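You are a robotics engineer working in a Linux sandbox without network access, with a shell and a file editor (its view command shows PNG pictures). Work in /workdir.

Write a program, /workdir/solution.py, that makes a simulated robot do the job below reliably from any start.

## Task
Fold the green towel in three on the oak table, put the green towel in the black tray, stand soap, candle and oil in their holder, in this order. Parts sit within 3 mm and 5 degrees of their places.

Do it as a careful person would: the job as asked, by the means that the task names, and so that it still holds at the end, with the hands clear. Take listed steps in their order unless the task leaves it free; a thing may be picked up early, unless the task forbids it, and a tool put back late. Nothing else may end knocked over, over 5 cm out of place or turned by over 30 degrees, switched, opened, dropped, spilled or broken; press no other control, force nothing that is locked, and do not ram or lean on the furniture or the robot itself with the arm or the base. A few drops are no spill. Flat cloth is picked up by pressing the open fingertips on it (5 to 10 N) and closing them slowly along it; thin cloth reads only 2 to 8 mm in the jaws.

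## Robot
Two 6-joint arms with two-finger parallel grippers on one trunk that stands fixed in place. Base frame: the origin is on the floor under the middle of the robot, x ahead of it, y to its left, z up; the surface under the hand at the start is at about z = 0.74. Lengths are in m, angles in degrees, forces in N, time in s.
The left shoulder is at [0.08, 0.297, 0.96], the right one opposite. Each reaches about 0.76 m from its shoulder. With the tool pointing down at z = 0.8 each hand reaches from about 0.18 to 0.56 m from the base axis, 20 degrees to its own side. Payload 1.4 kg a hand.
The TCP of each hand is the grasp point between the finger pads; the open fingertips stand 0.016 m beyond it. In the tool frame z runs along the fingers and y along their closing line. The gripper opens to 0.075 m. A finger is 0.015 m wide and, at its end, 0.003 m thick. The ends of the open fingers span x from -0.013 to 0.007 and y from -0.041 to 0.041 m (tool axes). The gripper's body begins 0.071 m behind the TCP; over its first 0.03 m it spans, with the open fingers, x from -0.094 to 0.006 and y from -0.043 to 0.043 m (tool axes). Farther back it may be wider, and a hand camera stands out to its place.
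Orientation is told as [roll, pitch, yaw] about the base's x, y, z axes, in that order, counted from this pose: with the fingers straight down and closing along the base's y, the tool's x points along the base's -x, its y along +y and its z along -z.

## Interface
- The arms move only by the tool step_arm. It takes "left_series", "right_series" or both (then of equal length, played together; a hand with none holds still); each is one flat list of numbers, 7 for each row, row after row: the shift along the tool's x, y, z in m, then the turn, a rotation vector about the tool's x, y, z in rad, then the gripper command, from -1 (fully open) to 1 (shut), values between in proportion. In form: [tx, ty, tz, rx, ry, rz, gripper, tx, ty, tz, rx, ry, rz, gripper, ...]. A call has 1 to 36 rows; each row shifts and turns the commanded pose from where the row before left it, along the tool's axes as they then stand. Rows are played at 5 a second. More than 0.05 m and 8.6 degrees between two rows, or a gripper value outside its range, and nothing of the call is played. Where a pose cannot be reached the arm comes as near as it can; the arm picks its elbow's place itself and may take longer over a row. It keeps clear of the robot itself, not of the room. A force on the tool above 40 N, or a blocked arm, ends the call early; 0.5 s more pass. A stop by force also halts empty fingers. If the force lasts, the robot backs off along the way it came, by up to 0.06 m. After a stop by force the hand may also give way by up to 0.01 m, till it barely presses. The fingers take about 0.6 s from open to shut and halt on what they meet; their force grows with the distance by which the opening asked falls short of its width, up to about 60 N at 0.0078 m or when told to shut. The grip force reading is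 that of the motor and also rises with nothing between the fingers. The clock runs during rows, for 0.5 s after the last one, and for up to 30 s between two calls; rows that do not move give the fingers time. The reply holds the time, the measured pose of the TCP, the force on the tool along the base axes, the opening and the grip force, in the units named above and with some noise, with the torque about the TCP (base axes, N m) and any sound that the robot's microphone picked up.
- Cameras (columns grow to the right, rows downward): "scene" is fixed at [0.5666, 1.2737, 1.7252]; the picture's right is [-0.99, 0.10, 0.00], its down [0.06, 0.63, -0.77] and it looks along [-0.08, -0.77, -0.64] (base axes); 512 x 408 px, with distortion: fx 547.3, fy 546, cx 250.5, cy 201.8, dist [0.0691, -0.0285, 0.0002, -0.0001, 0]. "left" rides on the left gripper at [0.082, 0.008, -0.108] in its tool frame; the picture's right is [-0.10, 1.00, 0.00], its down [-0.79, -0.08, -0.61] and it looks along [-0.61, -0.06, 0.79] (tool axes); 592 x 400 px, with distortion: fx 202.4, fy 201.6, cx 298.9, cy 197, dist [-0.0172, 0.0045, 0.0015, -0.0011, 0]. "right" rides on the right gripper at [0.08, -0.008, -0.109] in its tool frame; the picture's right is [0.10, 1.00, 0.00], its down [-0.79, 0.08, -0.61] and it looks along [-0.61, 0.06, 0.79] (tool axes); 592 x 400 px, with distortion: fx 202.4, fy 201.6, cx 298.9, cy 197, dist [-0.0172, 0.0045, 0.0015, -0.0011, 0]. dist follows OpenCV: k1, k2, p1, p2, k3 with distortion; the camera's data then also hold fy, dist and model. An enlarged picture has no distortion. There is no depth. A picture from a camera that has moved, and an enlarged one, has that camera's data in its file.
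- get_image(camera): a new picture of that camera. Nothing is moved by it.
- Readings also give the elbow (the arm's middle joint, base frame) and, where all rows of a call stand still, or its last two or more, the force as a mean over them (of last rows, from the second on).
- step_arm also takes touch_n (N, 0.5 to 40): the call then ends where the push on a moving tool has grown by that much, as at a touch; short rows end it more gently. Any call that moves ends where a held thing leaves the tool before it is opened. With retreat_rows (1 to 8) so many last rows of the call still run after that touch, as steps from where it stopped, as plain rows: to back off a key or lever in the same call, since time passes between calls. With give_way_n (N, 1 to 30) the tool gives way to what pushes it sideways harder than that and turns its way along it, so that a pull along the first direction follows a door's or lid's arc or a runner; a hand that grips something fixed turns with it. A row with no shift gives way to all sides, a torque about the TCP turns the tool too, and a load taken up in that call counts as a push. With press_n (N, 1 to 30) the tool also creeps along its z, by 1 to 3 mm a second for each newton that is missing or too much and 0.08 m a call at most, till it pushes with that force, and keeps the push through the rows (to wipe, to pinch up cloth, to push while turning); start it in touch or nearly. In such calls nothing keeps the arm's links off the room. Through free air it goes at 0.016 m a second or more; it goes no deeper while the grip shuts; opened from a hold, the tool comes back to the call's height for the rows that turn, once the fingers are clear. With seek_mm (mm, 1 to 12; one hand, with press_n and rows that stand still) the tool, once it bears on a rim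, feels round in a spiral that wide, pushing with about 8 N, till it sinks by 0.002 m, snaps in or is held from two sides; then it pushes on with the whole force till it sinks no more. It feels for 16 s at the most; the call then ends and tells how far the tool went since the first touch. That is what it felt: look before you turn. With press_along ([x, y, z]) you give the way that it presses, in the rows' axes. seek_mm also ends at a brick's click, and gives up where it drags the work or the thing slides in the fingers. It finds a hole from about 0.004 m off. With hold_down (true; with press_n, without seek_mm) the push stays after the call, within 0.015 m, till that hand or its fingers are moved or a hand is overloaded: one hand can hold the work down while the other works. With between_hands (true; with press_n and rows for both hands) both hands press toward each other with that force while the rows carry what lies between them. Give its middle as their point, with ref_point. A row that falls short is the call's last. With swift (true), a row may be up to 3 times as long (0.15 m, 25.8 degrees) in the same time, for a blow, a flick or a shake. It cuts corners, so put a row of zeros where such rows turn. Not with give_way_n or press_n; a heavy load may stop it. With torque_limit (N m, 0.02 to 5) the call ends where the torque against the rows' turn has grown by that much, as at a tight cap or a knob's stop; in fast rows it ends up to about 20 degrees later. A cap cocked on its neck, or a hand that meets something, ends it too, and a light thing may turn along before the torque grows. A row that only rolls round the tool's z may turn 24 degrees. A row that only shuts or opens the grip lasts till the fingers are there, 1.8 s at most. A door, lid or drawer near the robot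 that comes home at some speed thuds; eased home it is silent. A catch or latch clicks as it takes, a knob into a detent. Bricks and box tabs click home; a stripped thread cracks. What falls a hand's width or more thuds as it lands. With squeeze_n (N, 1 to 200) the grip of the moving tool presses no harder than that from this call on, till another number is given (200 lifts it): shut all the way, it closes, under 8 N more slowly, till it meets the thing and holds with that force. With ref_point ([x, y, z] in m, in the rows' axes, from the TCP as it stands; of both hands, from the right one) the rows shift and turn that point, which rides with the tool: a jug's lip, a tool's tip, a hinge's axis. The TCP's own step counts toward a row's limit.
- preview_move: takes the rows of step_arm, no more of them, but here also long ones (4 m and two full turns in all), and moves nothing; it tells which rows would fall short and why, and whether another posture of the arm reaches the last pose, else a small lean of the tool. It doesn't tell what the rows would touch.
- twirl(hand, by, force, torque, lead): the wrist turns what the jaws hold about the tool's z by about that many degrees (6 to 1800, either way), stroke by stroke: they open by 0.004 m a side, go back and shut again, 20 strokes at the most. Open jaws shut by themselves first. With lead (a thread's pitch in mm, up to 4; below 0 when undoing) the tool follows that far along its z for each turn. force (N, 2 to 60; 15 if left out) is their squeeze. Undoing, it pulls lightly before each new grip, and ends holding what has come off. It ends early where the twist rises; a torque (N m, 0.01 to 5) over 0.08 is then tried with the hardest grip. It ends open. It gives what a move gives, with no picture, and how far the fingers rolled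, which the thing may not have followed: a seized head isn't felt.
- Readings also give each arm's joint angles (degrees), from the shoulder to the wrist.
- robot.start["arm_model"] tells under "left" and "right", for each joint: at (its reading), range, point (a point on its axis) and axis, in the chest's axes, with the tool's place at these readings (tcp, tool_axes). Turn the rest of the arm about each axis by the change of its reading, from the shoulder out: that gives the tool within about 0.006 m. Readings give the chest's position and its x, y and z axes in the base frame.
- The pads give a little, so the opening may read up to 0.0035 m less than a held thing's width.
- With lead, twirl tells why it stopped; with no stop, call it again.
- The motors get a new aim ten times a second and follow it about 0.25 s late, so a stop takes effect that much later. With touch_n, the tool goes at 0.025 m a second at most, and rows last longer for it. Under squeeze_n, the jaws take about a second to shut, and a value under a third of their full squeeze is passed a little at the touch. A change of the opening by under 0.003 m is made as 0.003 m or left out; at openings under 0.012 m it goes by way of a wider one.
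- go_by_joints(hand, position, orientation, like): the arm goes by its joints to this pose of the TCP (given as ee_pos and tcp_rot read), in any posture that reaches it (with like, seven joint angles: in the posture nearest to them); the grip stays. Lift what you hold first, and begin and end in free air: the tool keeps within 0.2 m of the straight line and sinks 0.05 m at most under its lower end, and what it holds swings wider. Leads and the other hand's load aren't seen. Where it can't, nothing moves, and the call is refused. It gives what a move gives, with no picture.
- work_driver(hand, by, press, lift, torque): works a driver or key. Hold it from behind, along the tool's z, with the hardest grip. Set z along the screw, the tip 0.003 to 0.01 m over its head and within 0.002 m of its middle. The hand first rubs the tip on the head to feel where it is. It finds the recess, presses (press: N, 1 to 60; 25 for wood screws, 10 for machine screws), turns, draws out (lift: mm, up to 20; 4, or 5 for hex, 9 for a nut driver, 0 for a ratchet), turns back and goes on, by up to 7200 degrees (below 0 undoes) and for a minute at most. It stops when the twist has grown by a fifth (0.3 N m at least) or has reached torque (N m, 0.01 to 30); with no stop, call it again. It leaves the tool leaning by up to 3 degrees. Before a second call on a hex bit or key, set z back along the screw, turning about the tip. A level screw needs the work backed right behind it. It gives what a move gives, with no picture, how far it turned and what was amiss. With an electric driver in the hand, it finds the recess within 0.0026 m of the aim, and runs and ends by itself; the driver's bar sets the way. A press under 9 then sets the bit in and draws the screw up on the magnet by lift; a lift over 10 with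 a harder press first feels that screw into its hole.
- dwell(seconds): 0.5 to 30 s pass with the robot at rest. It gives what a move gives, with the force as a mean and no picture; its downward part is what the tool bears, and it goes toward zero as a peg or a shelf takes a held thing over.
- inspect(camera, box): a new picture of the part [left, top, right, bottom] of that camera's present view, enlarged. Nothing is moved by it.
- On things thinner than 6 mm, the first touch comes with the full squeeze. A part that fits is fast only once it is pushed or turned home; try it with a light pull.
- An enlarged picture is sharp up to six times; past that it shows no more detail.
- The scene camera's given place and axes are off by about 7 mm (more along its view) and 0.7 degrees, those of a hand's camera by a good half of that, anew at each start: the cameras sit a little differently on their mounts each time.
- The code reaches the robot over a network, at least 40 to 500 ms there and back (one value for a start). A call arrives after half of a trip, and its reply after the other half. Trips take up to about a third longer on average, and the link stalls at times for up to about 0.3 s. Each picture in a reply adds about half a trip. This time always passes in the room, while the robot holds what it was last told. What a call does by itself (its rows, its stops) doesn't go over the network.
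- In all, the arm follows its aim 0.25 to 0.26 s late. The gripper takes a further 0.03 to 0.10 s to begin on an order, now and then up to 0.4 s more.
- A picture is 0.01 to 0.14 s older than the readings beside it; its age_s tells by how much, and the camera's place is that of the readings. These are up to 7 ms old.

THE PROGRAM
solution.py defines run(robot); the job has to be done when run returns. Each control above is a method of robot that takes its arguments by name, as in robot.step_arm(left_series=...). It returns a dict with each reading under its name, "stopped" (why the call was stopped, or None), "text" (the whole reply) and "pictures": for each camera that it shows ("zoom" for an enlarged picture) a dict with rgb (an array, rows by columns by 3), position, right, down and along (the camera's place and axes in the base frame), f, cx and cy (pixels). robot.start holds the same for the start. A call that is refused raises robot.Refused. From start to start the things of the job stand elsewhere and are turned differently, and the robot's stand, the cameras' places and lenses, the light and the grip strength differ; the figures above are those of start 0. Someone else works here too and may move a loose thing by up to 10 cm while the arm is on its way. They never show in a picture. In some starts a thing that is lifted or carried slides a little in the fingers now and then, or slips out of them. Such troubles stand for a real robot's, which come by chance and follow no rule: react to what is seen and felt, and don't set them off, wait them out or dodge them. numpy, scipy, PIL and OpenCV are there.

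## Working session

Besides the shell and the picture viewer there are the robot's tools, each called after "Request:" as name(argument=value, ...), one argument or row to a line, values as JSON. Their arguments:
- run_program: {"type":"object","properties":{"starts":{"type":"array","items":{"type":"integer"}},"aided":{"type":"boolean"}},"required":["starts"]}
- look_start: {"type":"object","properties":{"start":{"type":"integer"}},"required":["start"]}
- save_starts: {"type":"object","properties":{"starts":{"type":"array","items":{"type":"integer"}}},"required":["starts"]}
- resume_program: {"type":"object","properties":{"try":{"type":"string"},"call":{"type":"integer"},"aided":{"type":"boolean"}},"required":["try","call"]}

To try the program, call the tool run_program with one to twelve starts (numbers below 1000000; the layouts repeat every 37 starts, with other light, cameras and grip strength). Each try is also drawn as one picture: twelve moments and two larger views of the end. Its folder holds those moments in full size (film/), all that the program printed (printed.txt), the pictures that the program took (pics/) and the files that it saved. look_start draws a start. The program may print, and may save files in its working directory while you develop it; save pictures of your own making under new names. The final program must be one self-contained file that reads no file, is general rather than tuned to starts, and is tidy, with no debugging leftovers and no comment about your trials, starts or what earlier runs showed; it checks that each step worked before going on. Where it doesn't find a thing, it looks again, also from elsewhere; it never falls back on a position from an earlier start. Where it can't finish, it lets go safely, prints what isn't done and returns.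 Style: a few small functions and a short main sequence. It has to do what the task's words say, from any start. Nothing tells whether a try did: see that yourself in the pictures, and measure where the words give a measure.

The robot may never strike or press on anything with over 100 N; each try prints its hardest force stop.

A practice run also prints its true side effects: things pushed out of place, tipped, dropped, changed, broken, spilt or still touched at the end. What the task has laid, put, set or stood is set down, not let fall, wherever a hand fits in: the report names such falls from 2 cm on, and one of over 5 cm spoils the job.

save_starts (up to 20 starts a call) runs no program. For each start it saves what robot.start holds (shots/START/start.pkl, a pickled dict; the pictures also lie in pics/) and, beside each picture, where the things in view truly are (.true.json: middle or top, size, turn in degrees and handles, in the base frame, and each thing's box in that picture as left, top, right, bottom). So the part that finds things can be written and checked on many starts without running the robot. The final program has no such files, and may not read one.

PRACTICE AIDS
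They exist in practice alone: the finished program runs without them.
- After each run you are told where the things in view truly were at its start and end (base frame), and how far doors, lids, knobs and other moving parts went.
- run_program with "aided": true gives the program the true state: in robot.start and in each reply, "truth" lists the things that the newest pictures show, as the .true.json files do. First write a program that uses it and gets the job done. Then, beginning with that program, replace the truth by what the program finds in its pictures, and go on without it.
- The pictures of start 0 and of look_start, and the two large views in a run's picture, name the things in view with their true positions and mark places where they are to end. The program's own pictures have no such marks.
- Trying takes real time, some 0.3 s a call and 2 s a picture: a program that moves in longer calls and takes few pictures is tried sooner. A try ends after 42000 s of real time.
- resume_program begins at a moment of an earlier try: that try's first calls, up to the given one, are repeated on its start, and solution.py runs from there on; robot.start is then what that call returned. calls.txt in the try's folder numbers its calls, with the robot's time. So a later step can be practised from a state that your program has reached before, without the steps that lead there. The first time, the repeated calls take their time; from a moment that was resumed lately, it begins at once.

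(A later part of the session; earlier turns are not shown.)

```bash
cd /workdir/dev && cat p0_core.py p1_arm.py
```

```text
"""Fold the towel in three, lay it in the tray, then stand soap, candle and oil in their holder."""
from collections import namedtuple
from functools import cached_property, lru_cache
from itertools import chain, permutations, product

import cv2
import numpy as np
from scipy import ndimage, optimize
from scipy.spatial import ConvexHull, distance
from scipy.spatial.transform import Rotation

TABLE = 0.74
TABLE_SIZE = (0.69, 1.18)
TRAY_SIZE = (0.359, 0.229)
TRAY_FLOOR, TRAY_RIM = TABLE + 0.005, TABLE + 0.022
UP = np.array([0.0, 0.0, 1.0])
DOWN = np.diag([-1.0, 1.0, -1.0])
rad = np.radians


class Failed(Exception):
    """A step did not work."""


# ---------------------------------------------------------------- geometry

def norm(v):
    return float(np.linalg.norm(v))


def unit(v):
    return np.asarray(v, float) / max(norm(v), 1e-12)


def heading(angle):
    return np.array([np.cos(angle), np.sin(angle), 0.0])


def azimuth(v):
    return float(np.arctan2(v[1], v[0]))


def wrap(angle, period=2 * np.pi):
    return (angle + period / 2) % period - period / 2


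def at(point, z):
    return np.array([point[0], point[1], z], float)


def turn(vector):
    return cv2.Rodrigues(np.array(vector, float))[0]


def turn_between(a, b):
    return Rotation.from_matrix(a[:3, :3].T @ b[:3, :3]).as_rotvec()


def pose(p, R=np.eye(3)):
    T = np.eye(4)
    T[:3, :3], T[:3, 3] = R, p
    return T


def motion(x):
    """The pose given by a shift and a rotation vector."""
    return pose(x[:3], turn(x[3:6]))


def upright(p, yaw):
    return pose(p, turn(yaw * UP))


def inverse(T):
    return pose(-T[:3, :3].T @ T[:3, 3], T[:3, :3].T)


def shifted(T, by):
    return pose(T[:3, 3] + by, T[:3, :3])


def blend(a, b, share):
    return pose(a[:3, 3] + share * (b[:3, 3] - a[:3, 3]), a[:3, :3] @ turn(share * turn_between(a, b)))


def apply(T, points):
    return np.asarray(points, float) @ T[:3, :3].T + T[:3, 3]


def tool(yaw, tilt=0.0, toward=None):
    """Tool axes: fingers down, turned by yaw, then leaning by tilt so that they point toward an azimuth."""
    toward = yaw if toward is None else toward
    return turn(tilt * heading(toward - np.pi / 2)) @ turn(yaw * UP) @ DOWN


def outside(T, size, points):
    """Signed distance in the plane from a rectangle to points; below zero inside it."""
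    d = np.abs(apply(inverse(T), points)[..., :2]) - np.array(size[:2]) / 2
    return np.linalg.norm(np.maximum(d, 0), axis=-1) + np.minimum(d.max(-1), 0)


def ring(radius, z, centre=(0, 0), count=32):
    a = np.linspace(0, 2 * np.pi, count, endpoint=False)
    return np.column_stack([centre[0] + radius * np.cos(a), centre[1] + radius * np.sin(a), np.full(count, z)])


def rectangle(size, z=0.0, centre=(0, 0)):
    return np.array([[centre[0] + a * size[0] / 2, centre[1] + b * size[1] / 2, z]
                     for a, b in ((1, 1), (-1, 1), (-1, -1), (1, -1))])


def along_loop(loop, step):
    """Points spread along a closed polygon, and its direction at each."""
    points, ways = [], []
    for a, b in zip(loop, np.roll(loop, -1, 0)):
        count = max(1, round(norm(b - a) / step))
        points += [a + (b - a) * (i + 0.5) / count for i in range(count)]
        ways += [unit(b - a)] * count
    return np.array(points), np.array(ways)


# ---------------------------------------------------------------- kinematics

UPPER_ARM, FOREARM, WRIST_DROP = 0.264, 0.25224, 0.074
WRIST = np.array([-0.044, 0.0, -0.1663])
FOREARM_KINK = rad(13.76)
JOINT_RANGE = rad([[-140, -60, 26, -88, -88, -118], [140, 118, 146, 88, 88, 118]])


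def joints_for(shoulder, T, offsets=0.0):
    """Joint angles for a tool pose, and the degrees left to the nearest limit (below zero: out of reach)."""
    w = apply(T, WRIST) - shoulder
    swing = azimuth(w)
    M = turn(-swing * UP) @ T[:3, :3]
    pitch = np.arctan2(-M[0, 2], -M[2, 2])
    r = np.hypot(w[0], w[1]) - 0.02 + WRIST_DROP * np.sin(pitch)
    h = w[2] + WRIST_DROP * np.cos(pitch)
    c = (r * r + h * h - UPPER_ARM ** 2 - FOREARM ** 2) / (2 * UPPER_ARM * FOREARM)
    bend = np.arccos(np.clip(c, -1, 1))
    lift = np.arctan2(r, h) - np.arctan2(FOREARM * np.sin(bend), UPPER_ARM + FOREARM * np.cos(bend))
    q = np.array([swing, lift, bend, wrap(np.pi + pitch - lift - bend - FOREARM_KINK),
                  np.arcsin(np.clip(M[1, 2], -1, 1)), np.arctan2(-M[1, 0], M[1, 1])])
    slack = np.degrees(min((q - offsets - JOINT_RANGE[0]).min(), (JOINT_RANGE[1] - q + offsets).min()))
    return q, slack - 100 * max(abs(c) - 1, 0)


def pose_for(shoulder, q):
    pitch = q[1] + q[2] + q[3] + FOREARM_KINK - np.pi
    r = 0.02 + UPPER_ARM * np.sin(q[1]) + FOREARM * np.sin(q[1] + q[2]) - WRIST_DROP * np.sin(pitch)
    h = UPPER_ARM * np.cos(q[1]) + FOREARM * np.cos(q[1] + q[2]) - WRIST_DROP * np.cos(pitch)
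    R = turn(q[0] * UP) @ turn([0, pitch, 0]) @ turn([q[4], 0, 0]) @ turn(q[5] * UP) @ DOWN
    return pose(shoulder + r * heading(q[0]) + h * UP - R @ WRIST, R)


# ---------------------------------------------------------------- pictures

WOOD = np.array([1.0, 0.72, 0.42])


def pose_of_picture(picture):
    axes = np.column_stack([picture[key] for key in ("right", "down", "along")])
    return pose(picture["position"], Rotation.from_matrix(axes).as_matrix())


class View:
    """A picture with its camera model and the colour classes of its pixels."""

    def __init__(self, picture, gains=1.0):
        self.rgb = (picture["rgb"] * (np.ones(3) * gains / 255)).astype(np.float32)
        self.size = np.array(self.rgb.shape[1::-1])
        self.stated = self.T = pose_of_picture(picture)
        self.f = np.array([picture["f"], picture.get("fy", picture["f"])], float)
        self.c = np.array([picture["cx"], picture["cy"]], float)
        self.dist = np.array(picture.get("dist", np.zeros(5)), float)
        self.hidden = np.zeros(self.rgb.shape[:2], bool)

    def pixels(self, points, T=None):
        local = apply(inverse(self.T if T is None else T), points)
        x, y = np.moveaxis(local[..., :2] / np.maximum(local[..., 2:], 1e-3), -1, 0)
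        k1, k2, p1, p2, k3 = self.dist
        r2 = np.minimum(x * x + y * y, 4.0)
        gain = 1 + r2 * (k1 + r2 * (k2 + r2 * k3))
        near = r2 < 4.0
        u = x * gain + near * (2 * p1 * x * y + p2 * (r2 + 2 * x * x))
        v = y * gain + near * (2 * p2 * x * y + p1 * (r2 + 2 * y * y))
        return np.stack([u, v], -1) * self.f + self.c

    def rays(self, pixels):
        plain = (np.asarray(pixels, float) - self.c) / self.f
        flat = cv2.undistortPoints(plain.reshape(-1, 1, 2), np.eye(3), self.dist).reshape(plain.shape)
        return np.concatenate([flat, np.ones_like(flat[..., :1])], -1) @ self.T[:3, :3].T

    def on_plane(self, pixels, z=TABLE):
        rays = self.rays(pixels)
        return self.T[:3, 3] + rays * (z - self.T[2, 3]) / np.minimum(rays[..., 2:], -1e-3)

    def shows(self, pixels, border=0):
        return np.all((pixels >= border) & (pixels <= self.size - 1 - border), axis=-1)

    def scale(self, point):
        """Pixels per metre at a point."""
        return self.f[0] / max(apply(inverse(self.T), point)[2], 0.02)

    def cover(self, points, border=0):
        """The pixels covered by the convex hull of some points, with a border so many pixels wide."""
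        image = np.zeros(self.size[::-1], np.uint8)
        loop = cv2.convexHull(np.clip(self.pixels(points), -1e4, 1e4).round().astype(np.int32))
        cv2.fillConvexPoly(image, loop, 1)
        cv2.polylines(image, [loop], True, 1, int(np.clip(2 * border, 1, 250)))
        return image > 0

    @cached_property
    def smooth(self):
        return cv2.split(cv2.GaussianBlur(self.rgb, (0, 0), 0.7))

    @cached_property
    def hsv(self):
        return cv2.split(cv2.cvtColor(cv2.merge(self.smooth), cv2.COLOR_RGB2HSV))

    def mask(self, colour):
        h, s, v = self.hsv
        return {"wood": lambda: (h > 26) & (h < 40) & (s > 0.49) & (s < 0.75) & (v > 0.3),
                "bare": lambda: (h > 22) & (h < 42) & (s > 0.46) & (v > 0.2),
                "stone": lambda: (h > 15) & (h < 55) & (s < 0.44) & (v > 0.45),
                "black": lambda: (v < 0.2) | ((s < 0.4) & (v < 0.62) & ((h < 50) | (s < 0.15))),
                "towel": lambda: (h > 38) & (h < 170) & (np.log(cv2.merge(self.smooth) + 0.02) @ [-0.62, 1, -0.38] > 0.06),
                "hem": lambda: (h > 20) & (h < 70) & (s > 0.1) & (s < 0.46) & (v > 0.3),
                "soap": lambda: (h > 265) & (h < 358) & (s > 0.12) & (s < 0.55) & (v > 0.2),
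                "candle": lambda: ((h < 21) | (h > 355)) & (s > 0.58) & (v > 0.25),
                "oil": lambda: (h > 205) & (h < 262) & (s > 0.35) & (v > 0.12)}[colour]()

    def contrast(self, name):
        """An image in which the named thing is brighter than what lies round it; the own hand is left out."""
        r, g, b = self.smooth
        image = {"table": lambda: r - b, "tray": lambda: b - r, "holder": lambda: b,
                 "soap": lambda: np.clip(3 * (b - g) / (r + g + b + 0.1), -0.15, 0.12),
                 "candle": lambda: np.clip((r - 1.5 * g) / (r + g + 0.1), -0.03, 0.2),
                 "oil": lambda: np.clip((b - 0.42 * r) / (r + b + 0.04), -1, 0.4)}[name]()
        return np.where(self.hidden, np.nan, image)


def sample(image, pixels):
    """Values of an image at pixels, zero outside of it."""
    pixels = np.clip(pixels, -1e4, 1e4).astype(np.float32)
    grid = pixels if pixels.ndim == 3 else pixels[None]
    values = cv2.remap(np.asarray(image, np.float32), grid, None, cv2.INTER_LINEAR)
    return values if pixels.ndim == 3 else values[0]


def plan_grid(T, half, step):
    """A square grid of points in the x-y plane of a pose; columns run along its x."""
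    line = np.arange(-round(half / step), round(half / step) + 1) * step
    x, y = np.meshgrid(line, line)
    return apply(T, np.stack([x, y, 0 * x], -1))


def white_balance(picture):
    """Gains that give the oak its usual colour in this camera."""
    view = View(picture)
    colours = sample(view.rgb, view.pixels(plan_grid(pose([0.53, -0.1, TABLE]), 0.25, 0.005))).reshape(-1, 3)
    oak = colours[(colours[:, 0] > 1.5 * colours[:, 2]) & (colours[:, 0] > 1.15 * colours[:, 1]) & (colours[:, 0] > 0.3)]
    return WOOD / np.median(oak / oak[:, :1], axis=0) if len(oak) > 50 else np.ones(3)


def blobs(mask, least):
    """Pixel lists of a mask's connected parts, the largest first."""
    count, labels, stats, _ = cv2.connectedComponentsWithStats(mask.astype(np.uint8))
    order = sorted(range(1, count), key=lambda i: -stats[i, cv2.CC_STAT_AREA])
    return [np.argwhere(labels == i)[:, ::-1].astype(float) for i in order if stats[i, cv2.CC_STAT_AREA] >= least]


def hull_middle(pixels):
    """Centre and area of the convex hull of some pixels."""
    m = cv2.moments(cv2.convexHull((pixels - pixels[0]).astype(np.float32)))
    return pixels[0] + np.array([m["m10"], m["m01"]]) / max(m["m00"], 1e-9), m["m00"]


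# ---------------------------------------------------------------- cameras and arms

TIP, WIDEST = 0.016, 0.075
CAMERA_PLACE = np.array([0.081, 0.0, -0.109])
BODY = np.array([0.165, 0.42, 1.05])
ELBOW_ROOM = 0.012
USUAL_SAG = rad([0.3, 0.25, 0.6, 0.3])


class Camera:
    """Takes pictures and gives them their calibrated pose."""

    def __init__(self, robot, name, leeway):
        self.robot, self.name = robot, name
        self.leeway, self.errors = leeway, np.zeros(len(leeway))
        self.first = pose_of_picture(robot.start["pictures"][name])
        self.gains = white_balance(robot.start["pictures"][name])

    def look(self):
        return self.view_of(self.robot.get_image(camera=self.name)["pictures"][self.name])

    def zoom(self, view, points):
        """An enlarged picture of the part of the present view that holds some points."""
        pixels = np.clip(view.pixels(points), 0, view.size - 1)
        half = (view.size - 1) / 2 * np.clip((np.ptp(pixels, axis=0) / view.size).max(), 1 / 6, 1)
        middle = np.clip((pixels.min(0) + pixels.max(0)) / 2, half, view.size - 1 - half)
        reply = self.robot.inspect(camera=self.name, box=[int(v) for v in np.r_[middle - half, middle + half]])
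        return self.view_of(reply["pictures"]["zoom"], view)

    def view_of(self, picture, whole=None):
        view = View(picture, self.gains)
        view.source, view.lens = self, (whole or view).stated
        view.T = self.camera_pose(view)
        return view


class SceneCamera(Camera):
    def __init__(self, robot):
        super().__init__(robot, "scene", np.r_[0.007, 0.007, 0.012, rad([0.7, 0.7, 0.7, 1.5])])

    def camera_pose(self, view):
        return upright(0, self.errors[6]) @ self.first @ motion(self.errors) @ inverse(self.first) @ view.stated


def gravity_loads(q):
    """How hard gravity turns the four joints that carry the hand, each on a scale of about one."""
    pitch = q[1] + q[2] + q[3] + FOREARM_KINK - np.pi
    hand = -0.8 * np.sin(pitch) - 0.1 * np.cos(pitch)
    fore = np.sin(q[1] + q[2]) + 0.35 * hand
    return np.array([np.sin(q[1]) + 0.6 * fore, fore, hand, -np.sin(q[4]) * np.cos(pitch)])


def hand_parts(width):
    """The two fingers and the body of the gripper, as corners of convex shapes in the tool frame."""
    finger = np.array([[x, width / 2 + y, z] for z, xs, thick in (
        (TIP, (-0.011, 0.005), 0.003), (-0.04, (-0.025, 0.011), 0.017), (-0.064, (-0.03, 0.011), 0.021))
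        for x in xs for y in (0, thick)])
    return finger, finger * [1, -1, 1], np.array(list(product((-0.094, 0.01), (-0.043, 0.043), (-0.067, -0.1))))


CAMERA_BODY = np.array(list(product((0.064, 0.1), (-0.024, 0.024), (-0.095, -0.13))))


@lru_cache(None)
def hand_faces(width):
    return [ConvexHull(part).equations for part in hand_parts(width) + (CAMERA_BODY,)]


def clearance(T, width, points):
    """How far a hand with this opening keeps from some points."""
    local = apply(inverse(T), points)
    return min((local @ faces[:, :3].T + faces[:, 3]).max(1).min(initial=1.0) for faces in hand_faces(round(width, 3)))


def lowest_point(T):
    return apply(T, np.vstack(hand_parts(WIDEST) + (CAMERA_BODY,)))[:, 2].min()


class Arm(Camera):
    """An arm with its hand camera. Its errors are those of the joints, their sag, the camera and the shoulder."""

    def __init__(self, robot, name):
        super().__init__(robot, name, np.r_[rad([1.0] * 3 + [2.0] * 3), rad([0.3] * 4), [0.005] * 3, rad([0.4] * 3),
                                            [0.002] * 3, rad([0.4, 0.9, 0.3])])
        self.side = 1 if name == "left" else -1
        self.shoulder = np.array([0.06, 0.3 * self.side, 0.96])
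        self.opening, self.other = WIDEST, None
        self.take(robot.start)
        self.mount = inverse(self.read) @ self.first

    def take(self, reply):
        axes = Rotation.from_euler("xyz", reply[self.name + "_tcp_rot"], degrees=True).as_matrix() @ DOWN
        self.read = pose(reply[self.name + "_ee_pos"], axes)
        self.width = reply[self.name + "_grip_width"]

    def slip(self, q):
        return self.errors[:6] + np.r_[0, (USUAL_SAG + self.errors[6:10]) * gravity_loads(q), 0]

    def stand(self):
        return pose(self.shoulder) @ motion(self.errors[16:]) @ pose(-self.shoulder)

    def to_true(self, read):
        q = joints_for(self.shoulder, read)[0]
        return self.stand() @ pose_for(self.shoulder, q + self.slip(q))

    def to_read(self, T):
        q = joints_for(self.shoulder, inverse(self.stand()) @ T)[0]
        return pose_for(self.shoulder, q - self.slip(q))

    @property
    def T(self):
        return self.to_true(self.read)

    @property
    def tip(self):
        return apply(self.T, TIP * UP)

    def hand_pose(self, view):
        return self.to_true(view.lens @ inverse(self.mount))

    def camera_pose(self, view):
        on_mount = pose(CAMERA_PLACE) @ motion(self.errors[10:16]) @ pose(-CAMERA_PLACE) @ self.mount
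        return self.hand_pose(view) @ on_mount @ inverse(view.lens) @ view.stated

    def view_of(self, picture, whole=None):
        view = super().view_of(picture, whole)
        view.hand = self.hand_pose(view)
        view.hidden = np.any([view.cover(apply(view.hand, part), view.f[0] / 60) for part in hand_parts(self.width)], 0)
        return view

    def slack(self, T):
        return joints_for(self.shoulder, T, self.errors[:6])[1]

    def within_range(self, read):
        """A pose as read, leant outward about the fingertips or else bent, as far as the joints' ranges ask."""
        tip, axis = pose(apply(read, TIP * UP)), heading(self.bearing(read[:3, 3]) - np.pi / 2)
        leant = (tip @ pose(0, turn(lean * axis)) @ inverse(tip) @ read for lean in rad(np.arange(0, 15, 0.5)))
        bent = pose_for(self.shoulder, np.clip(joints_for(self.shoulder, read)[0], *JOINT_RANGE))
        return next((T for T in leant if joints_for(self.shoulder, T)[1] >= 0), bent)

    def bearing(self, point):
        return azimuth(point - self.shoulder)

    def balls(self, T):
        """Balls (x, y, z, radius) that enclose the arm in a pose."""
        q = joints_for(self.shoulder, T)[0]
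        out = heading(q[0])
        elbow = self.shoulder + (0.02 + UPPER_ARM * np.sin(q[1])) * out + UPPER_ARM * np.cos(q[1]) * UP
        wrist = elbow + FOREARM * (np.sin(q[1] + q[2]) * out + np.cos(q[1] + q[2]) * UP)
        links = np.vstack([np.linspace(self.shoulder, elbow, 5), np.linspace(elbow, wrist, 6)[1:]])
        hand = apply(T, [WRIST, [-0.044, 0, -0.1], [-0.005, 0, -0.045], [0, 0, 0], [0.03, 0, -0.12], CAMERA_PLACE])
        motor = hand[0] + 0.06 * np.cross(unit(hand[0] - wrist), heading(q[0] + np.pi / 2))
        return np.column_stack([np.vstack([links, motor, hand]), [0.045] * 12 + [0.062, 0.042, 0.025, 0.02, 0.02]])

    def reaches(self, T, slack=8):
        """Whether a pose lies well within the joints' ranges and keeps the hand off the robot's body."""
        if self.slack(T) < slack:
            return False
        hand = self.balls(T)[10:]
        beyond = np.maximum(np.abs(hand[:, :3]) - BODY, 0)
        return bool(np.all(np.linalg.norm(beyond, axis=1) > hand[:, 3]))

    def allows(self, T, slack=8):
        """Whether it reaches a pose clear of the other arm, as that stands now."""
        return self.reaches(T, slack) and gap_between({self: T, self.other: self.other.T}) > ELBOW_ROOM

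    def eased(self, T):
        """A pose, or else the nearest one farther out or farther to the arm's own side that it allows."""
        out, aside = heading(self.bearing(T[:3, 3])), np.array([0.0, self.side, 0.0])
        steps = sorted(product(np.arange(0, 0.11, 0.02), repeat=2), key=sum)
        return next((U for U in (shifted(T, a * out + b * aside) for a, b in steps) if self.allows(U, 2)), T)

    def leaning(self, point, yaw=None, least=0, slack=8):
        """The pose with the fingertips at a point, leaning out or in no more than it must; None out of reach."""
        toward = self.bearing(point)
        for tilt in rad(np.r_[least:125:2, -2:-40:-2]):
            T = pose(point, tool(toward if yaw is None else yaw, tilt, toward)) @ pose(-TIP * UP)
            if self.slack(T) >= slack:
                return T
        return None

    def raised(self, T, height):
        """A pose lifted till the whole hand is above a height, leaning outward where the reach asks for it."""
        axis, least = heading(self.bearing(T[:3, 3]) - np.pi / 2), min(self.slack(T), 6)
        leant = [pose(T[:3, 3], turn(lean * axis) @ T[:3, :3]) for lean in rad(range(0, 60, 3))]
        lifted = (shifted(U, max(height - lowest_point(U), 0) * UP) for U in leant)
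        return next((U for U in lifted if self.slack(U) >= least - 0.01), shifted(T, max(height - lowest_point(T), 0) * UP))

    def parked(self):
        return self.leaning(self.shoulder + 0.25 * heading(self.side * rad(100)) + 0.05 * UP, least=16)

    def arc(self, T, start=None, count=12):
        """Poses on the way to a pose on which all joints turn evenly."""
        a, b = (joints_for(self.shoulder, end)[0] for end in (self.T if start is None else start, T))
        return [pose_for(self.shoulder, q) for q in np.linspace(a, b, count + 1)[1:]]


def gap_between(poses):
    """How far the two arms keep from each other in the given poses."""
    a, b = (arm.balls(T) for arm, T in poses.items())
    return float((np.linalg.norm(a[:, None, :3] - b[:, :3], axis=-1) - a[:, None, 3] - b[:, 3]).min())


# ---------------------------------------------------------------- motion

def play(rows, **options):
    """Play rows of (pose as read, opening) for one arm or both; returns why it stopped early, or None."""
    last = {arm: arm.read for arm in rows}
    for first in range(0, len(next(iter(rows.values()))), 36):
        series = {arm: [] for arm in rows}
        for arm in rows:
            for T, arm.opening in rows[arm][first:first + 36]:
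                series[arm] += [*apply(inverse(last[arm]), T[:3, 3]), *turn_between(last[arm], T),
                                np.clip(1 - 2 * arm.opening / WIDEST, -1, 1)]
                last[arm] = T
        try:
            reply = arm.robot.step_arm(**{a.name + "_series": [float(v) for v in series[a]] for a in rows}, **options)
        except arm.robot.Refused as refusal:
            raise Failed(f"a move was refused: {refusal}")
        for arm in rows:
            arm.take(reply)
        if reply["stopped"]:
            return reply["stopped"]
    return None


def rows_along(paths, step, rest):
    """Rows that take arms in step through lists of true poses, and then let them rest."""
    stations = {arm: [arm.read] + [arm.to_read(T) for T in path] for arm, path in paths.items()}
    lengths = np.max([[max(norm(b[:3, 3] - a[:3, 3]) / step, norm(turn_between(a, b)) / min(0.13, 5 * step), 1e-6)
                       for a, b in zip(poses, poses[1:])] for poses in stations.values()], axis=0)
    marks = np.r_[0, np.cumsum(lengths)]
    places = np.interp(np.linspace(0, marks[-1], int(marks[-1]) + 2)[1:], marks, np.arange(len(marks)))
    rows, last = {arm: [] for arm in paths}, {arm: arm.read for arm in paths}
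    for place in np.r_[places, [places[-1]] * rest]:
        i = min(int(place), len(lengths) - 1)
        now = {arm: arm.within_range(blend(poses[i], poses[i + 1], place - i)) for arm, poses in stations.items()}
        parts = 1 + int(max(max(norm((T - last[arm])[:3, 3]) / (0.147 if step > 0.05 else 0.049), norm(turn_between(T, last[arm])) / 0.148) for arm, T in now.items()))
        for arm, T in now.items():
            rows[arm] += [(blend(last[arm], T, (part + 1) / parts), arm.opening) for part in range(parts)]
        last = now
    return rows


def move(paths, step=0.04, rest=0):
    """Take one arm, or both in step, through lists of true poses, by rows no longer than step."""
    for _ in range(2):
        stopped = play(rows_along(paths, step, rest), **({"swift": True} if step > 0.05 else {}))
        if stopped:
            raise Failed("a move was stopped: " + stopped)
        paths = {arm: path[-1:] for arm, path in paths.items()}
        short = max(norm((arm.T - path[0])[:3, 3]) for arm, path in paths.items())
        if not 0.03 < short < 0.09:
            break
        log('OFF', round(short, 3)) #D
    if short > 0.03:
        raise Failed("a hand did not get where it was sent")


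def settle(arm, T, within=0.001):
    """Go straight to a nearby pose, and make up for what the soft joints fall short by."""
    for _ in range(4):
        move({arm: [T]}, step=0.02, rest=1)
        if norm(arm.T[:3, 3] - T[:3, 3]) < within:
            return


def set_jaws(arms, opening, rows=4, **options):
    return play({arm: [(arm.read, value) for value in np.linspace(min(arm.width, WIDEST), opening, rows + 1)[1:]]
                 for arm in arms}, **options)


def press(arms, force, openings):
    """Let hands sink straight down till they bear on something with a force, while the jaws take some openings."""
    rows = {arm: [(arm.read @ pose([0.0006 * (i % 2 == 0), 0, 0]), value) for i, value in enumerate(openings)] for arm in arms}
    return play(rows, press_n=force, press_along=[float(v) for v in -unit(sum(arm.T[2, :3] for arm in arms))])
```

```bash
cd /workdir/dev && cat p2_things.py p3_calib.py p4_cell.py
```

```text
# ---------------------------------------------------------------- rigid things

HOLDER_SIZE, PLATE = (0.128, 0.109), 0.015
ITEMS = ("soap", "candle", "oil")
SEATS = {"soap": (0.0, 0.0354), "candle": (-0.0282, -0.0208), "oil": (0.033, -0.0206)}
RIMS = [along_loop(rectangle((0.0655, 0.0235), PLATE + 0.011, SEATS["soap"]), 0.005)[0],
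        ring(0.0257, PLATE + 0.011, SEATS["candle"]), ring(0.019, PLATE + 0.014, SEATS["oil"])]


class Thing:
    """A rigid thing: the corners of its convex shape, and the pose of the middle of its foot."""

    def __init__(self, name, shape, size):
        self.name, self.shape, self.size = name, np.vstack(shape), size
        self.T = None

    @property
    def middle(self):
        return apply(self.T, self.size[2] / 2 * UP)

    @property
    def points(self):
        return apply(self.T, self.shape)

    @cached_property
    def own_skin(self):
        loop = self.shape[cv2.convexHull(self.shape[:, :2].astype(np.float32), returnPoints=False)[:, 0]] * [1, 1, 0]
        points = along_loop(loop, 0.008)[0]
        walls = [points + z * UP for z in np.arange(self.size[2], 0, -0.015)]
        return np.vstack(walls if self.name == "tray" else walls + [points / 2 + self.size[2] * UP])

    @property
    def skin(self):
        """Points all over its surface."""
        return apply(self.T, self.own_skin)

    def outline(self, view, T=None):
        """The corners of the shape that form its outline in a view."""
        pixels = view.pixels(apply(self.T if T is None else T, self.shape)).astype(np.float32)
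        return self.shape[cv2.convexHull(pixels, returnPoints=False)[:, 0]]

    def blot(self, view, T=None):
        """Centre and area of its outline in a view."""
        return hull_middle(view.pixels(apply(self.T if T is None else T, self.shape)))


def rounded(size, radius, z):
    corners = ring(radius, z, count=20) @ turn(np.pi / 20 * UP).T
    return corners + np.sign(corners) * [size[0] / 2 - radius, size[1] / 2 - radius, 0]


def box(size, edge):
    inner = np.array(size[:2]) - 2 * edge
    return [rectangle(inner, 0), rectangle(inner, size[2])] + [
        rectangle(inner + grown, z) for z in (edge, size[2] - edge) for grown in ((2 * edge, 0), (0, 2 * edge))]


def new_things():
    return {thing.name: thing for thing in (
        Thing("table", [rectangle(TABLE_SIZE)], TABLE_SIZE + (0.0,)),
        Thing("tray", [rounded(TRAY_SIZE, 0.012, z) for z in (0.002, 0.018)], TRAY_SIZE + (0.022,)),
        Thing("holder", [rectangle(HOLDER_SIZE, PLATE)], HOLDER_SIZE + (0.03,)),
        Thing("soap", box((0.0595, 0.0178, 0.06), 0.002), (0.06, 0.018, 0.06)),
        Thing("candle", [ring(0.0227, 0.001), ring(0.0227, 0.053), ring(0.021, 0.055)], (0.046, 0.046, 0.055)),
        Thing("oil", [ring(0.0165, 0), ring(0.0165, 0.058), ring(0.011, 0.084)], (0.033, 0.033, 0.084)))}


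def edge_matches(thing, view, reach):
    """Points on the part of a thing's outline that shows, and the picture's edge near each: pixel, normal, strength."""
    points, ways = along_loop(thing.outline(view), max(thing.size) / 25)
    pixels = view.pixels(apply(thing.T, points))
    ahead = view.pixels(apply(thing.T, points + 1e-3 * ways)) - pixels
    normals = np.column_stack([ahead[:, 1], -ahead[:, 0]]) / (np.linalg.norm(ahead, axis=1, keepdims=True) + 1e-9)
    span = np.clip(reach * view.scale(thing.middle), 2, 60)
    offsets = np.arange(-span - 1, span + 1.01, 0.5)
    lines = pixels[:, None] + offsets[:, None] * normals[:, None]
    values = np.where(view.shows(lines, 1), sample(view.contrast(thing.name), lines), np.nan)
    drop = np.nan_to_num(values[:, :-4] - values[:, 4:])
    best = np.argmax(drop * (1 - 0.5 * (offsets[2:-2] / span) ** 2), axis=1)
    peak = np.maximum(drop, 0) ** 2 * (np.abs(np.arange(drop.shape[1]) - best[:, None]) <= 3)
    found = pixels + normals * ((peak @ offsets[2:-2]) / (peak.sum(1) + 1e-12))[:, None]
    strength, shown = np.clip(drop[np.arange(len(best)), best] / 0.06, 0, 1), np.isfinite(values).all(1)
    return points[shown], found[shown], normals[shown], strength[shown]


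def refine(thing, view, reaches, leeway=(0.05, 0.05, 0, 0, 0, 0.5), frame=None):
    """Fit a thing's pose to a view's edges, within a leeway in some frame; returns how much of its outline matches."""
    frame = pose(thing.middle) if frame is None else frame
    scale, start, x = view.scale(thing.middle), inverse(frame) @ thing.T, np.zeros(6)
    for reach in reaches:
        points, found, normals, strength = edge_matches(thing, view, reach)

        def gaps(x):
            pixels = view.pixels(apply(frame @ motion(x * leeway) @ start, points))
            return ((pixels - found) * normals).sum(1) / max(reach * scale / 4, 0.5)

        x = optimize.least_squares(lambda x: np.r_[gaps(x) * strength, x], x, loss="cauchy", max_nfev=12).x
        thing.T = frame @ motion(x * leeway) @ start
    return float(((np.abs(gaps(x)) < 2) * strength).sum() / max(len(points), 15))


def best_rectangle(view, thing, filling, yaws, step, allowed=None):
    """Score and pose of the rectangle with the clearest edges, among those that a mask fills well."""
    image, best = view.contrast(thing.name), (-np.inf, None)
    a, b = (round(side / 2 / step) for side in thing.size[:2])
    for yaw in yaws:
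        grid = plan_grid(upright([0.5, -0.1, TABLE + thing.shape[:, 2].max()], yaw), 0.8 + a * step, step)
        pixels = view.pixels(grid)
        values = np.where(view.shows(pixels), sample(image, pixels), np.nan)
        score = cv2.blur(sample(filling, pixels), (2 * a + 1, 2 * b + 1))
        for axis, half, length in ((1, a, (1, 2 * b + 1)), (0, b, (2 * a + 1, 1))):
            rise = np.nan_to_num(np.roll(values, -1, axis) - np.roll(values, 1, axis))
            rise = cv2.blur(np.clip(rise / 0.12, -1, 1), length)
            score += (np.roll(rise, half, axis) - np.roll(rise, -half, axis)) / 4
        if allowed is not None:
            score[~allowed(grid)] = -np.inf
        cell = np.unravel_index(np.argmax(score), score.shape)
        best = max(best, (score[cell], upright(at(grid[cell], TABLE), yaw)), key=lambda entry: entry[0])
    return best


def brass_share(view, T):
    """How well the parts of the holder that differ from its stone agree with its rims in this pose."""
    walls = np.zeros(view.size[::-1], np.uint8)
    for rim, share in product(RIMS, np.linspace(0, 1, 8)):
        loop = view.pixels(apply(T, rim - share * (rim[0, 2] - PLATE) * UP))
        cv2.polylines(walls, [loop.round().astype(np.int32)], True, 1, max(1, round(0.002 * view.scale(T[:3, 3]))))
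    plate = view.cover(apply(T, rectangle(np.array(HOLDER_SIZE) - 0.01, PLATE))) & ~view.hidden
    if not walls[plate].any():
        return 0.0
    colour = view.hsv[1][plate]
    return float(np.nan_to_num(np.corrcoef(walls[plate], np.abs(colour - np.median(colour)))[0, 1]))


def overlap(a, b):
    return (a & b).sum() / max((a | b).sum(), 1)


def spot_item(item, view, table):
    """Set an item's pose from the best patch of its colour on the table; returns whether there is one."""
    mask = view.mask(item.name) & ~view.hidden
    for pixels in blobs(mask, 4):
        middle = view.on_plane(pixels.mean(0), TABLE + item.size[2] / 2)
        area = len(pixels) / view.scale(middle) ** 2
        if outside(table.T, TABLE_SIZE, middle) < 0 and (0.00003 if item.name == "oil" else 0.0005) < area < 0.008:
            item.T = max((upright(at(middle, TABLE), yaw) for yaw in rad(range(0, 180 if item.name == "soap" else 1, 10))),
                         key=lambda T: overlap(view.cover(apply(T, item.shape)), mask))
            return True
    return False


def resting_poses(item):
    """The poses in which an item may stand or lie about where it is."""
    middle, (_, thickness, height) = item.middle, item.size
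    standing = [upright(at(middle, TABLE), yaw) for yaw in rad(range(0, 180 if item.name == "soap" else 1, 30))]
    on_side = pose([0, height / 2, thickness / 2], turn([np.pi / 2, 0, 0]))
    return standing + [upright(at(middle, TABLE), yaw) @ on_side for yaw in rad(range(0, 360, 30))]


def spot_flat(thing, view, table):
    """Set the pose of the tray or the holder from its rectangle on the table; returns whether it shows."""
    colour, step = {"tray": ("black", 0.01), "holder": ("stone", 0.005)}[thing.name]
    score, T = best_rectangle(view, thing, view.mask(colour) * 0.6, rad(np.arange(-90, 90, 6)), step,
                              lambda grid: outside(table.T, TABLE_SIZE, grid) < -0.04)
    if score > 0.55:
        thing.T = T
    return score > 0.55


def sharpen(thing, view):
    """Fit a thing that is roughly known to a close view; returns the share of its outline that matches."""
    if thing.name == "tray":
        return refine(thing, view, (0.04, 0.02, 0.012))
    if thing.name in ITEMS:
        return refine(thing, view, (0.03, 0.015, 0.007, 0.003))
    start, tries = thing.T, []
    for quarter in range(4):
        thing.T = start @ upright(0, quarter * np.pi / 2)
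        tries.append((refine(thing, view, (0.015, 0.007, 0.004)), thing.T))
    share, thing.T = max(tries, key=lambda entry: 0.3 * entry[0] + brass_share(view, entry[1]))
    return share


# ---------------------------------------------------------------- calibration

FINGERTIPS = np.array([[0.004, -0.0397, TIP], [0.004, 0.0397, TIP]])


def colour_blot(thing, view):
    """Middle of the patch of a thing's colour near where it is expected, if that shows whole; else None."""
    expected, area = thing.blot(view)
    spoilt = ndimage.binary_dilation(view.hidden, border_value=1)
    for pixels in blobs(view.mask(thing.name), max(0.5 * area, 25)):
        middle, size = hull_middle(pixels)
        if norm(middle - expected) < 0.05 * view.scale(thing.middle) + 0.12 * view.f[0] and 0.6 < size / area < 1.4:
            return None if spoilt[tuple(pixels.astype(int).T[::-1])].any() else middle
    return None


def adjust(views, things, errors_in, trust=1.0):
    """Fit the calibration of the views' cameras and the things' places so that errors_in(view) gets small."""
    sources = list(dict.fromkeys(view.source for view in views))
    places = [thing.T for thing in things]
    leeway = np.concatenate([source.leeway for source in sources] + [[0.03, 0.03, 0.2]] * len(things))

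    def errors(x, chosen=views):
        values = x * leeway
        for source in sources:
            source.errors, values = np.split(values, [len(source.leeway)])
        for thing, T, (dx, dy, yaw) in zip(things, places, values.reshape(-1, 3)):
            thing.T = T @ upright([dx, dy, 0], yaw)
        for view in chosen:
            view.T = view.source.camera_pose(view)
        return np.concatenate([errors_in(view) for view in chosen])

    x = np.concatenate([source.errors / source.leeway for source in sources] + [np.zeros(3 * len(things))])
    for softness in (8, 3, 1, 1):
        now = errors(x)
        slopes = np.column_stack([(errors(x + 0.01 * step) - now) / 0.01 for step in np.eye(len(x))])
        change = np.zeros(len(x))
        for _ in range(6):
            weighed = trust * slopes.T / (1 + ((now + slopes @ change) / softness) ** 2)
            change = np.linalg.solve(weighed @ slopes + np.eye(len(x)), -weighed @ now - x)
        x += change
    return errors(x)


def fingertip_pixels(views):
    """Where the two open fingertips show in a hand's camera: the ends of what stays dark in all its views."""
    found = []
    for expected in views[0].pixels(apply(views[0].hand, FINGERTIPS)):
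        window = expected + np.stack(np.meshgrid(*[np.arange(-16, 16.1, 0.25)] * 2), -1)
        light = np.percentile([sample(view.rgb[..., 0], window) for view in views], 80, axis=0)
        finger = blobs(light <= np.percentile(light, [5, 70]).mean(), 1)[0]
        found.append(expected - 16 + finger[finger[:, 1] < finger[:, 1].min() + 6].mean(0) / 4)
    return np.array(found)


def calibrate(views, things):
    """Calibrate arms and cameras from views of resting things: by patches of colour first, then by edges."""
    marks = [things[name] for name in ("soap", "candle")]
    blots = {view: [(thing, colour_blot(thing, view)) for thing in marks] for view in views}
    tours = {view.source: [v for v in views if v.source is view.source] for view in views if isinstance(view.source, Arm)}
    tips = {tour[0]: fingertip_pixels(tour) for tour in tours.values()}

    def tip_errors(view):
        return (view.pixels(apply(view.source.hand_pose(view), FINGERTIPS)) - tips[view]).ravel() if view in tips else []

    def blot_errors(view):
        return np.r_[tip_errors(view), np.ravel([(thing.blot(view)[0] - middle) / (0.003 * view.f[0])
                                                 for thing, middle in blots[view] if middle is not None])]

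    def edge_errors(view):
        return np.concatenate([np.tile(tip_errors(view), 10)] + [
            ((view.pixels(apply(thing.T, points)) - found) * normals).sum(1)[strength > 0.9]
            / (0.002 * view.f[0] + 0.1 * reach * view.scale(thing.middle))
            for thing, points, found, normals, strength in matches[view]])

    adjust(views, marks, blot_errors)
    marks += [things[name] for name in ("tray", "holder")]
    for reach in (0.03, 0.012, 0.005):
        matches = {view: [(thing, *edge_matches(thing, view, reach)) for thing in marks] for view in views}
        errors = adjust(views, marks, edge_errors, trust=0.1)
    return float(np.median(np.abs(errors)))


def in_clear_view(arm, T, points):
    """Which points the hand's camera would see beyond the fingers in a tool pose."""
    local = apply(inverse(T @ arm.mount), points)
    x, y = (local[:, :2] / np.maximum(local[:, 2:], 1e-3)).T
    return (np.abs(x) < 1.25) & (y > -0.85) & (y < -0.2 + 0.45 * np.maximum(np.abs(x) - 0.3, 0))


def looking_at(point, place, yaw):
    """The tool pose at a place from which the hand's camera has a point in its clear view."""
    axes = tool(yaw)
    for _ in range(3):
        now, wanted = axes @ unit([-0.2, 0, 1]), unit(point - place - axes @ CAMERA_PLACE)
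        axes = turn(np.cross(now, wanted)) @ axes
    return pose(place, axes)


def roomy(arm, T, table):
    """Whether a hand that looks about in this pose keeps well away from all things, the robot and the wall."""
    hand = arm.balls(T)[10:]
    return (arm.reaches(T) and (hand[:, 2] - hand[:, 3]).min() > 0.87 and arm.side * T[1, 3] > -0.15
            and apply(inverse(table.T), hand[:, :3])[:, 0].max() < 0.26)


def tour_poses(arm, things, count=10):
    """Widely differing poses over the table from which the hand's camera sees many of the marks."""
    random, choices = np.random.default_rng(0), []
    marks = np.array([things[name].middle for name in ("soap", "candle", "holder", "tray")])
    for _ in range(2500):
        place = random.uniform([0.22, -0.15, 0.91], [0.62, 0.5, 1.12]) * [1, arm.side, 1]
        T = looking_at(random.dirichlet([0.7] * 4) @ marks, place, arm.bearing(place) + random.uniform(-1.9, 1.9))
        seen = in_clear_view(arm, T, marks)
        if T[2, 2] < -0.4 and seen[:2].any() and roomy(arm, T, things["table"]):
            choices.append((min(seen.sum(), 3), joints_for(arm.shoulder, T)[0]))
    if len(choices) < count:
        raise Failed(f"the {arm.name} hand's camera cannot see enough of the things")
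    choices = [q for _, q in sorted(choices, key=lambda entry: -entry[0])[:max(100, len(choices) // 2)]]
    scaled = np.array(choices) * [1.5, 1, 1, 1, 1.5, 0.7]
    chosen, order = [0], [joints_for(arm.shoulder, arm.T)[0]]
    while len(chosen) < count:
        chosen.append(int(np.linalg.norm(scaled[:, None] - scaled[chosen], axis=-1).min(1).argmax()))
    while chosen:
        order.append(choices[chosen.pop(int(np.argmin([np.abs(choices[i] - order[-1]).max() for i in chosen])))])
    return [pose_for(arm.shoulder, q) for q in order[1:]]


# ---------------------------------------------------------------- the work place

CLEAR = TABLE + 0.13


class Cell:
    """The robot and what it knows of the things on the table."""

    def __init__(self, robot):
        self.robot = robot
        self.left, self.right = self.arms = Arm(robot, "left"), Arm(robot, "right")
        self.left.other, self.right.other = self.right, self.left
        self.scene = SceneCamera(robot)
        self.things, self.lane, self.heap, self.seated = new_things(), None, np.zeros((0, 3)), {}
        self.table, self.tray, self.holder = (self.things[name] for name in ("table", "tray", "holder"))

    def obstacles(self, *left_out):
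        return np.vstack([thing.skin for thing in self.things.values() if thing not in left_out + (self.table,)])


def way_to(arm, T):
    """Poses that lead up from the table, across above all things, and down to a pose."""
    start = arm.raised(arm.T, CLEAR)
    return [start] + [arm.eased(arm.raised(station, CLEAR)) for station in arm.arc(arm.raised(T, CLEAR), start)] + [T]


def travel(goals, rest=0):
    move({arm: way_to(arm, T) for arm, T in goals.items()}, step=0.045, rest=rest)


def park(*arms):
    goals = {arm: arm.parked() for arm in arms if norm(arm.T[:3, 3] - arm.parked()[:3, 3]) > 0.03}
    if goals:
        travel(goals)


def look_down(arm, point, height=0.32):
    """Take a hand over a point of the table, or as near to that as it can, and look at the point."""
    toward = arm.bearing(point)
    for back, aside, lower in sorted(product(np.arange(-0.1, 0.4, 0.03), np.arange(0, 0.2, 0.03), (0, 0.04, 0.08, 0.12)), key=norm):
        place = at(point, TABLE + height - lower) - back * heading(toward) + [0, aside * arm.side, 0]
        T = looking_at(at(point, TABLE), place, toward)
        if arm.allows(T):
            travel({arm: T}, rest=1)
            return arm.look()
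    raise Failed(f"the {arm.name} hand cannot look at the towel")


def surroundings(thing, border):
    return (thing.points[:, None] + ring(border, 0, count=8)).reshape(-1, 3)


def spot(cell, thing, view):
    return (spot_item if thing.name in ITEMS else spot_flat)(thing, view, cell.table)


def scene_views(cell, view):
    """The scene camera's view and enlarged parts of it that cover the table, each with the whole view."""
    yield view, view
    for y, x in product((0.4, 0.05, -0.35), (-0.17, 0.17)):
        yield cell.scene.zoom(view, apply(cell.table.T, rectangle((0.42, 0.46), 0.03, (x, y)))), view


def hand_views(cell):
    """Views of the table from the hands' cameras, one arm at a time; the other has to be parked."""
    for arm in cell.arms:
        for y, x in product((0.3, 0.0, -0.3), (-0.15, 0.15)):
            target = apply(cell.table.T, [x, y * arm.side, 0])
            place = np.clip(at(target, 1.0) * [1, arm.side, 1], [0.3, -0.1, 0], [0.45, 0.5, 2]) * [1, arm.side, 1]
            T = looking_at(target, place, arm.bearing(place))
            if roomy(arm, T, cell.table):
                travel({arm: T}, rest=1)
                yield (arm.look(),) * 2
        park(arm)


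def find(cell, thing, views):
    """Look for a thing in one view after another; returns a close view of it."""
    for part, whole in views:
        if spot(cell, thing, part):
            close = whole.source.zoom(whole, surroundings(thing, 0.04))
            if sharpen(thing, close) > 0.5:
                return close
    raise Failed(f"the {thing.name} is not to be seen")


def survey(cell, names=("tray", "holder") + ITEMS):
    """Find the table and the named things, with the arms out of the way; returns the views that show them."""
    park(*cell.arms)
    views = [cell.scene.look()]
    cell.table.T = best_rectangle(views[0], cell.table, views[0].mask("wood") * 0.5, rad(np.arange(-60, 61, 2)), 0.012)[1]
    refine(cell.table, views[0], (0.03, 0.015, 0.008))
    for name in names:
        views.append(find(cell, cell.things[name], chain(scene_views(cell, views[0]), hand_views(cell))))
        if views[-1].source is not cell.scene:
            park(*cell.arms)
    return views


def get_bearings(cell):
    """Find all things, and calibrate the arms and cameras on them while none of them moves."""
    marks = [cell.things[name] for name in ("tray", "holder", "soap", "candle")]
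    for _ in range(3):
        views = survey(cell)
        for arm in cell.arms:
            for T in tour_poses(arm, cell.things):
                travel({arm: T}, rest=1)
                views.append(arm.look())
            park(arm)
        misfit = calibrate(views, cell.things)
        before = [mark.middle for mark in marks]
        survey(cell)
        log("misfit", misfit, [round(1000 * norm(mark.middle - place)) for mark, place in zip(marks, before)])
        if misfit < 0.7 and all(norm(mark.middle - place) < 0.012 for mark, place in zip(marks, before)):
            return
        for camera in (*cell.arms, cell.scene):
            camera.errors = 0 * camera.errors
    raise Failed("the cameras could not be calibrated")
```

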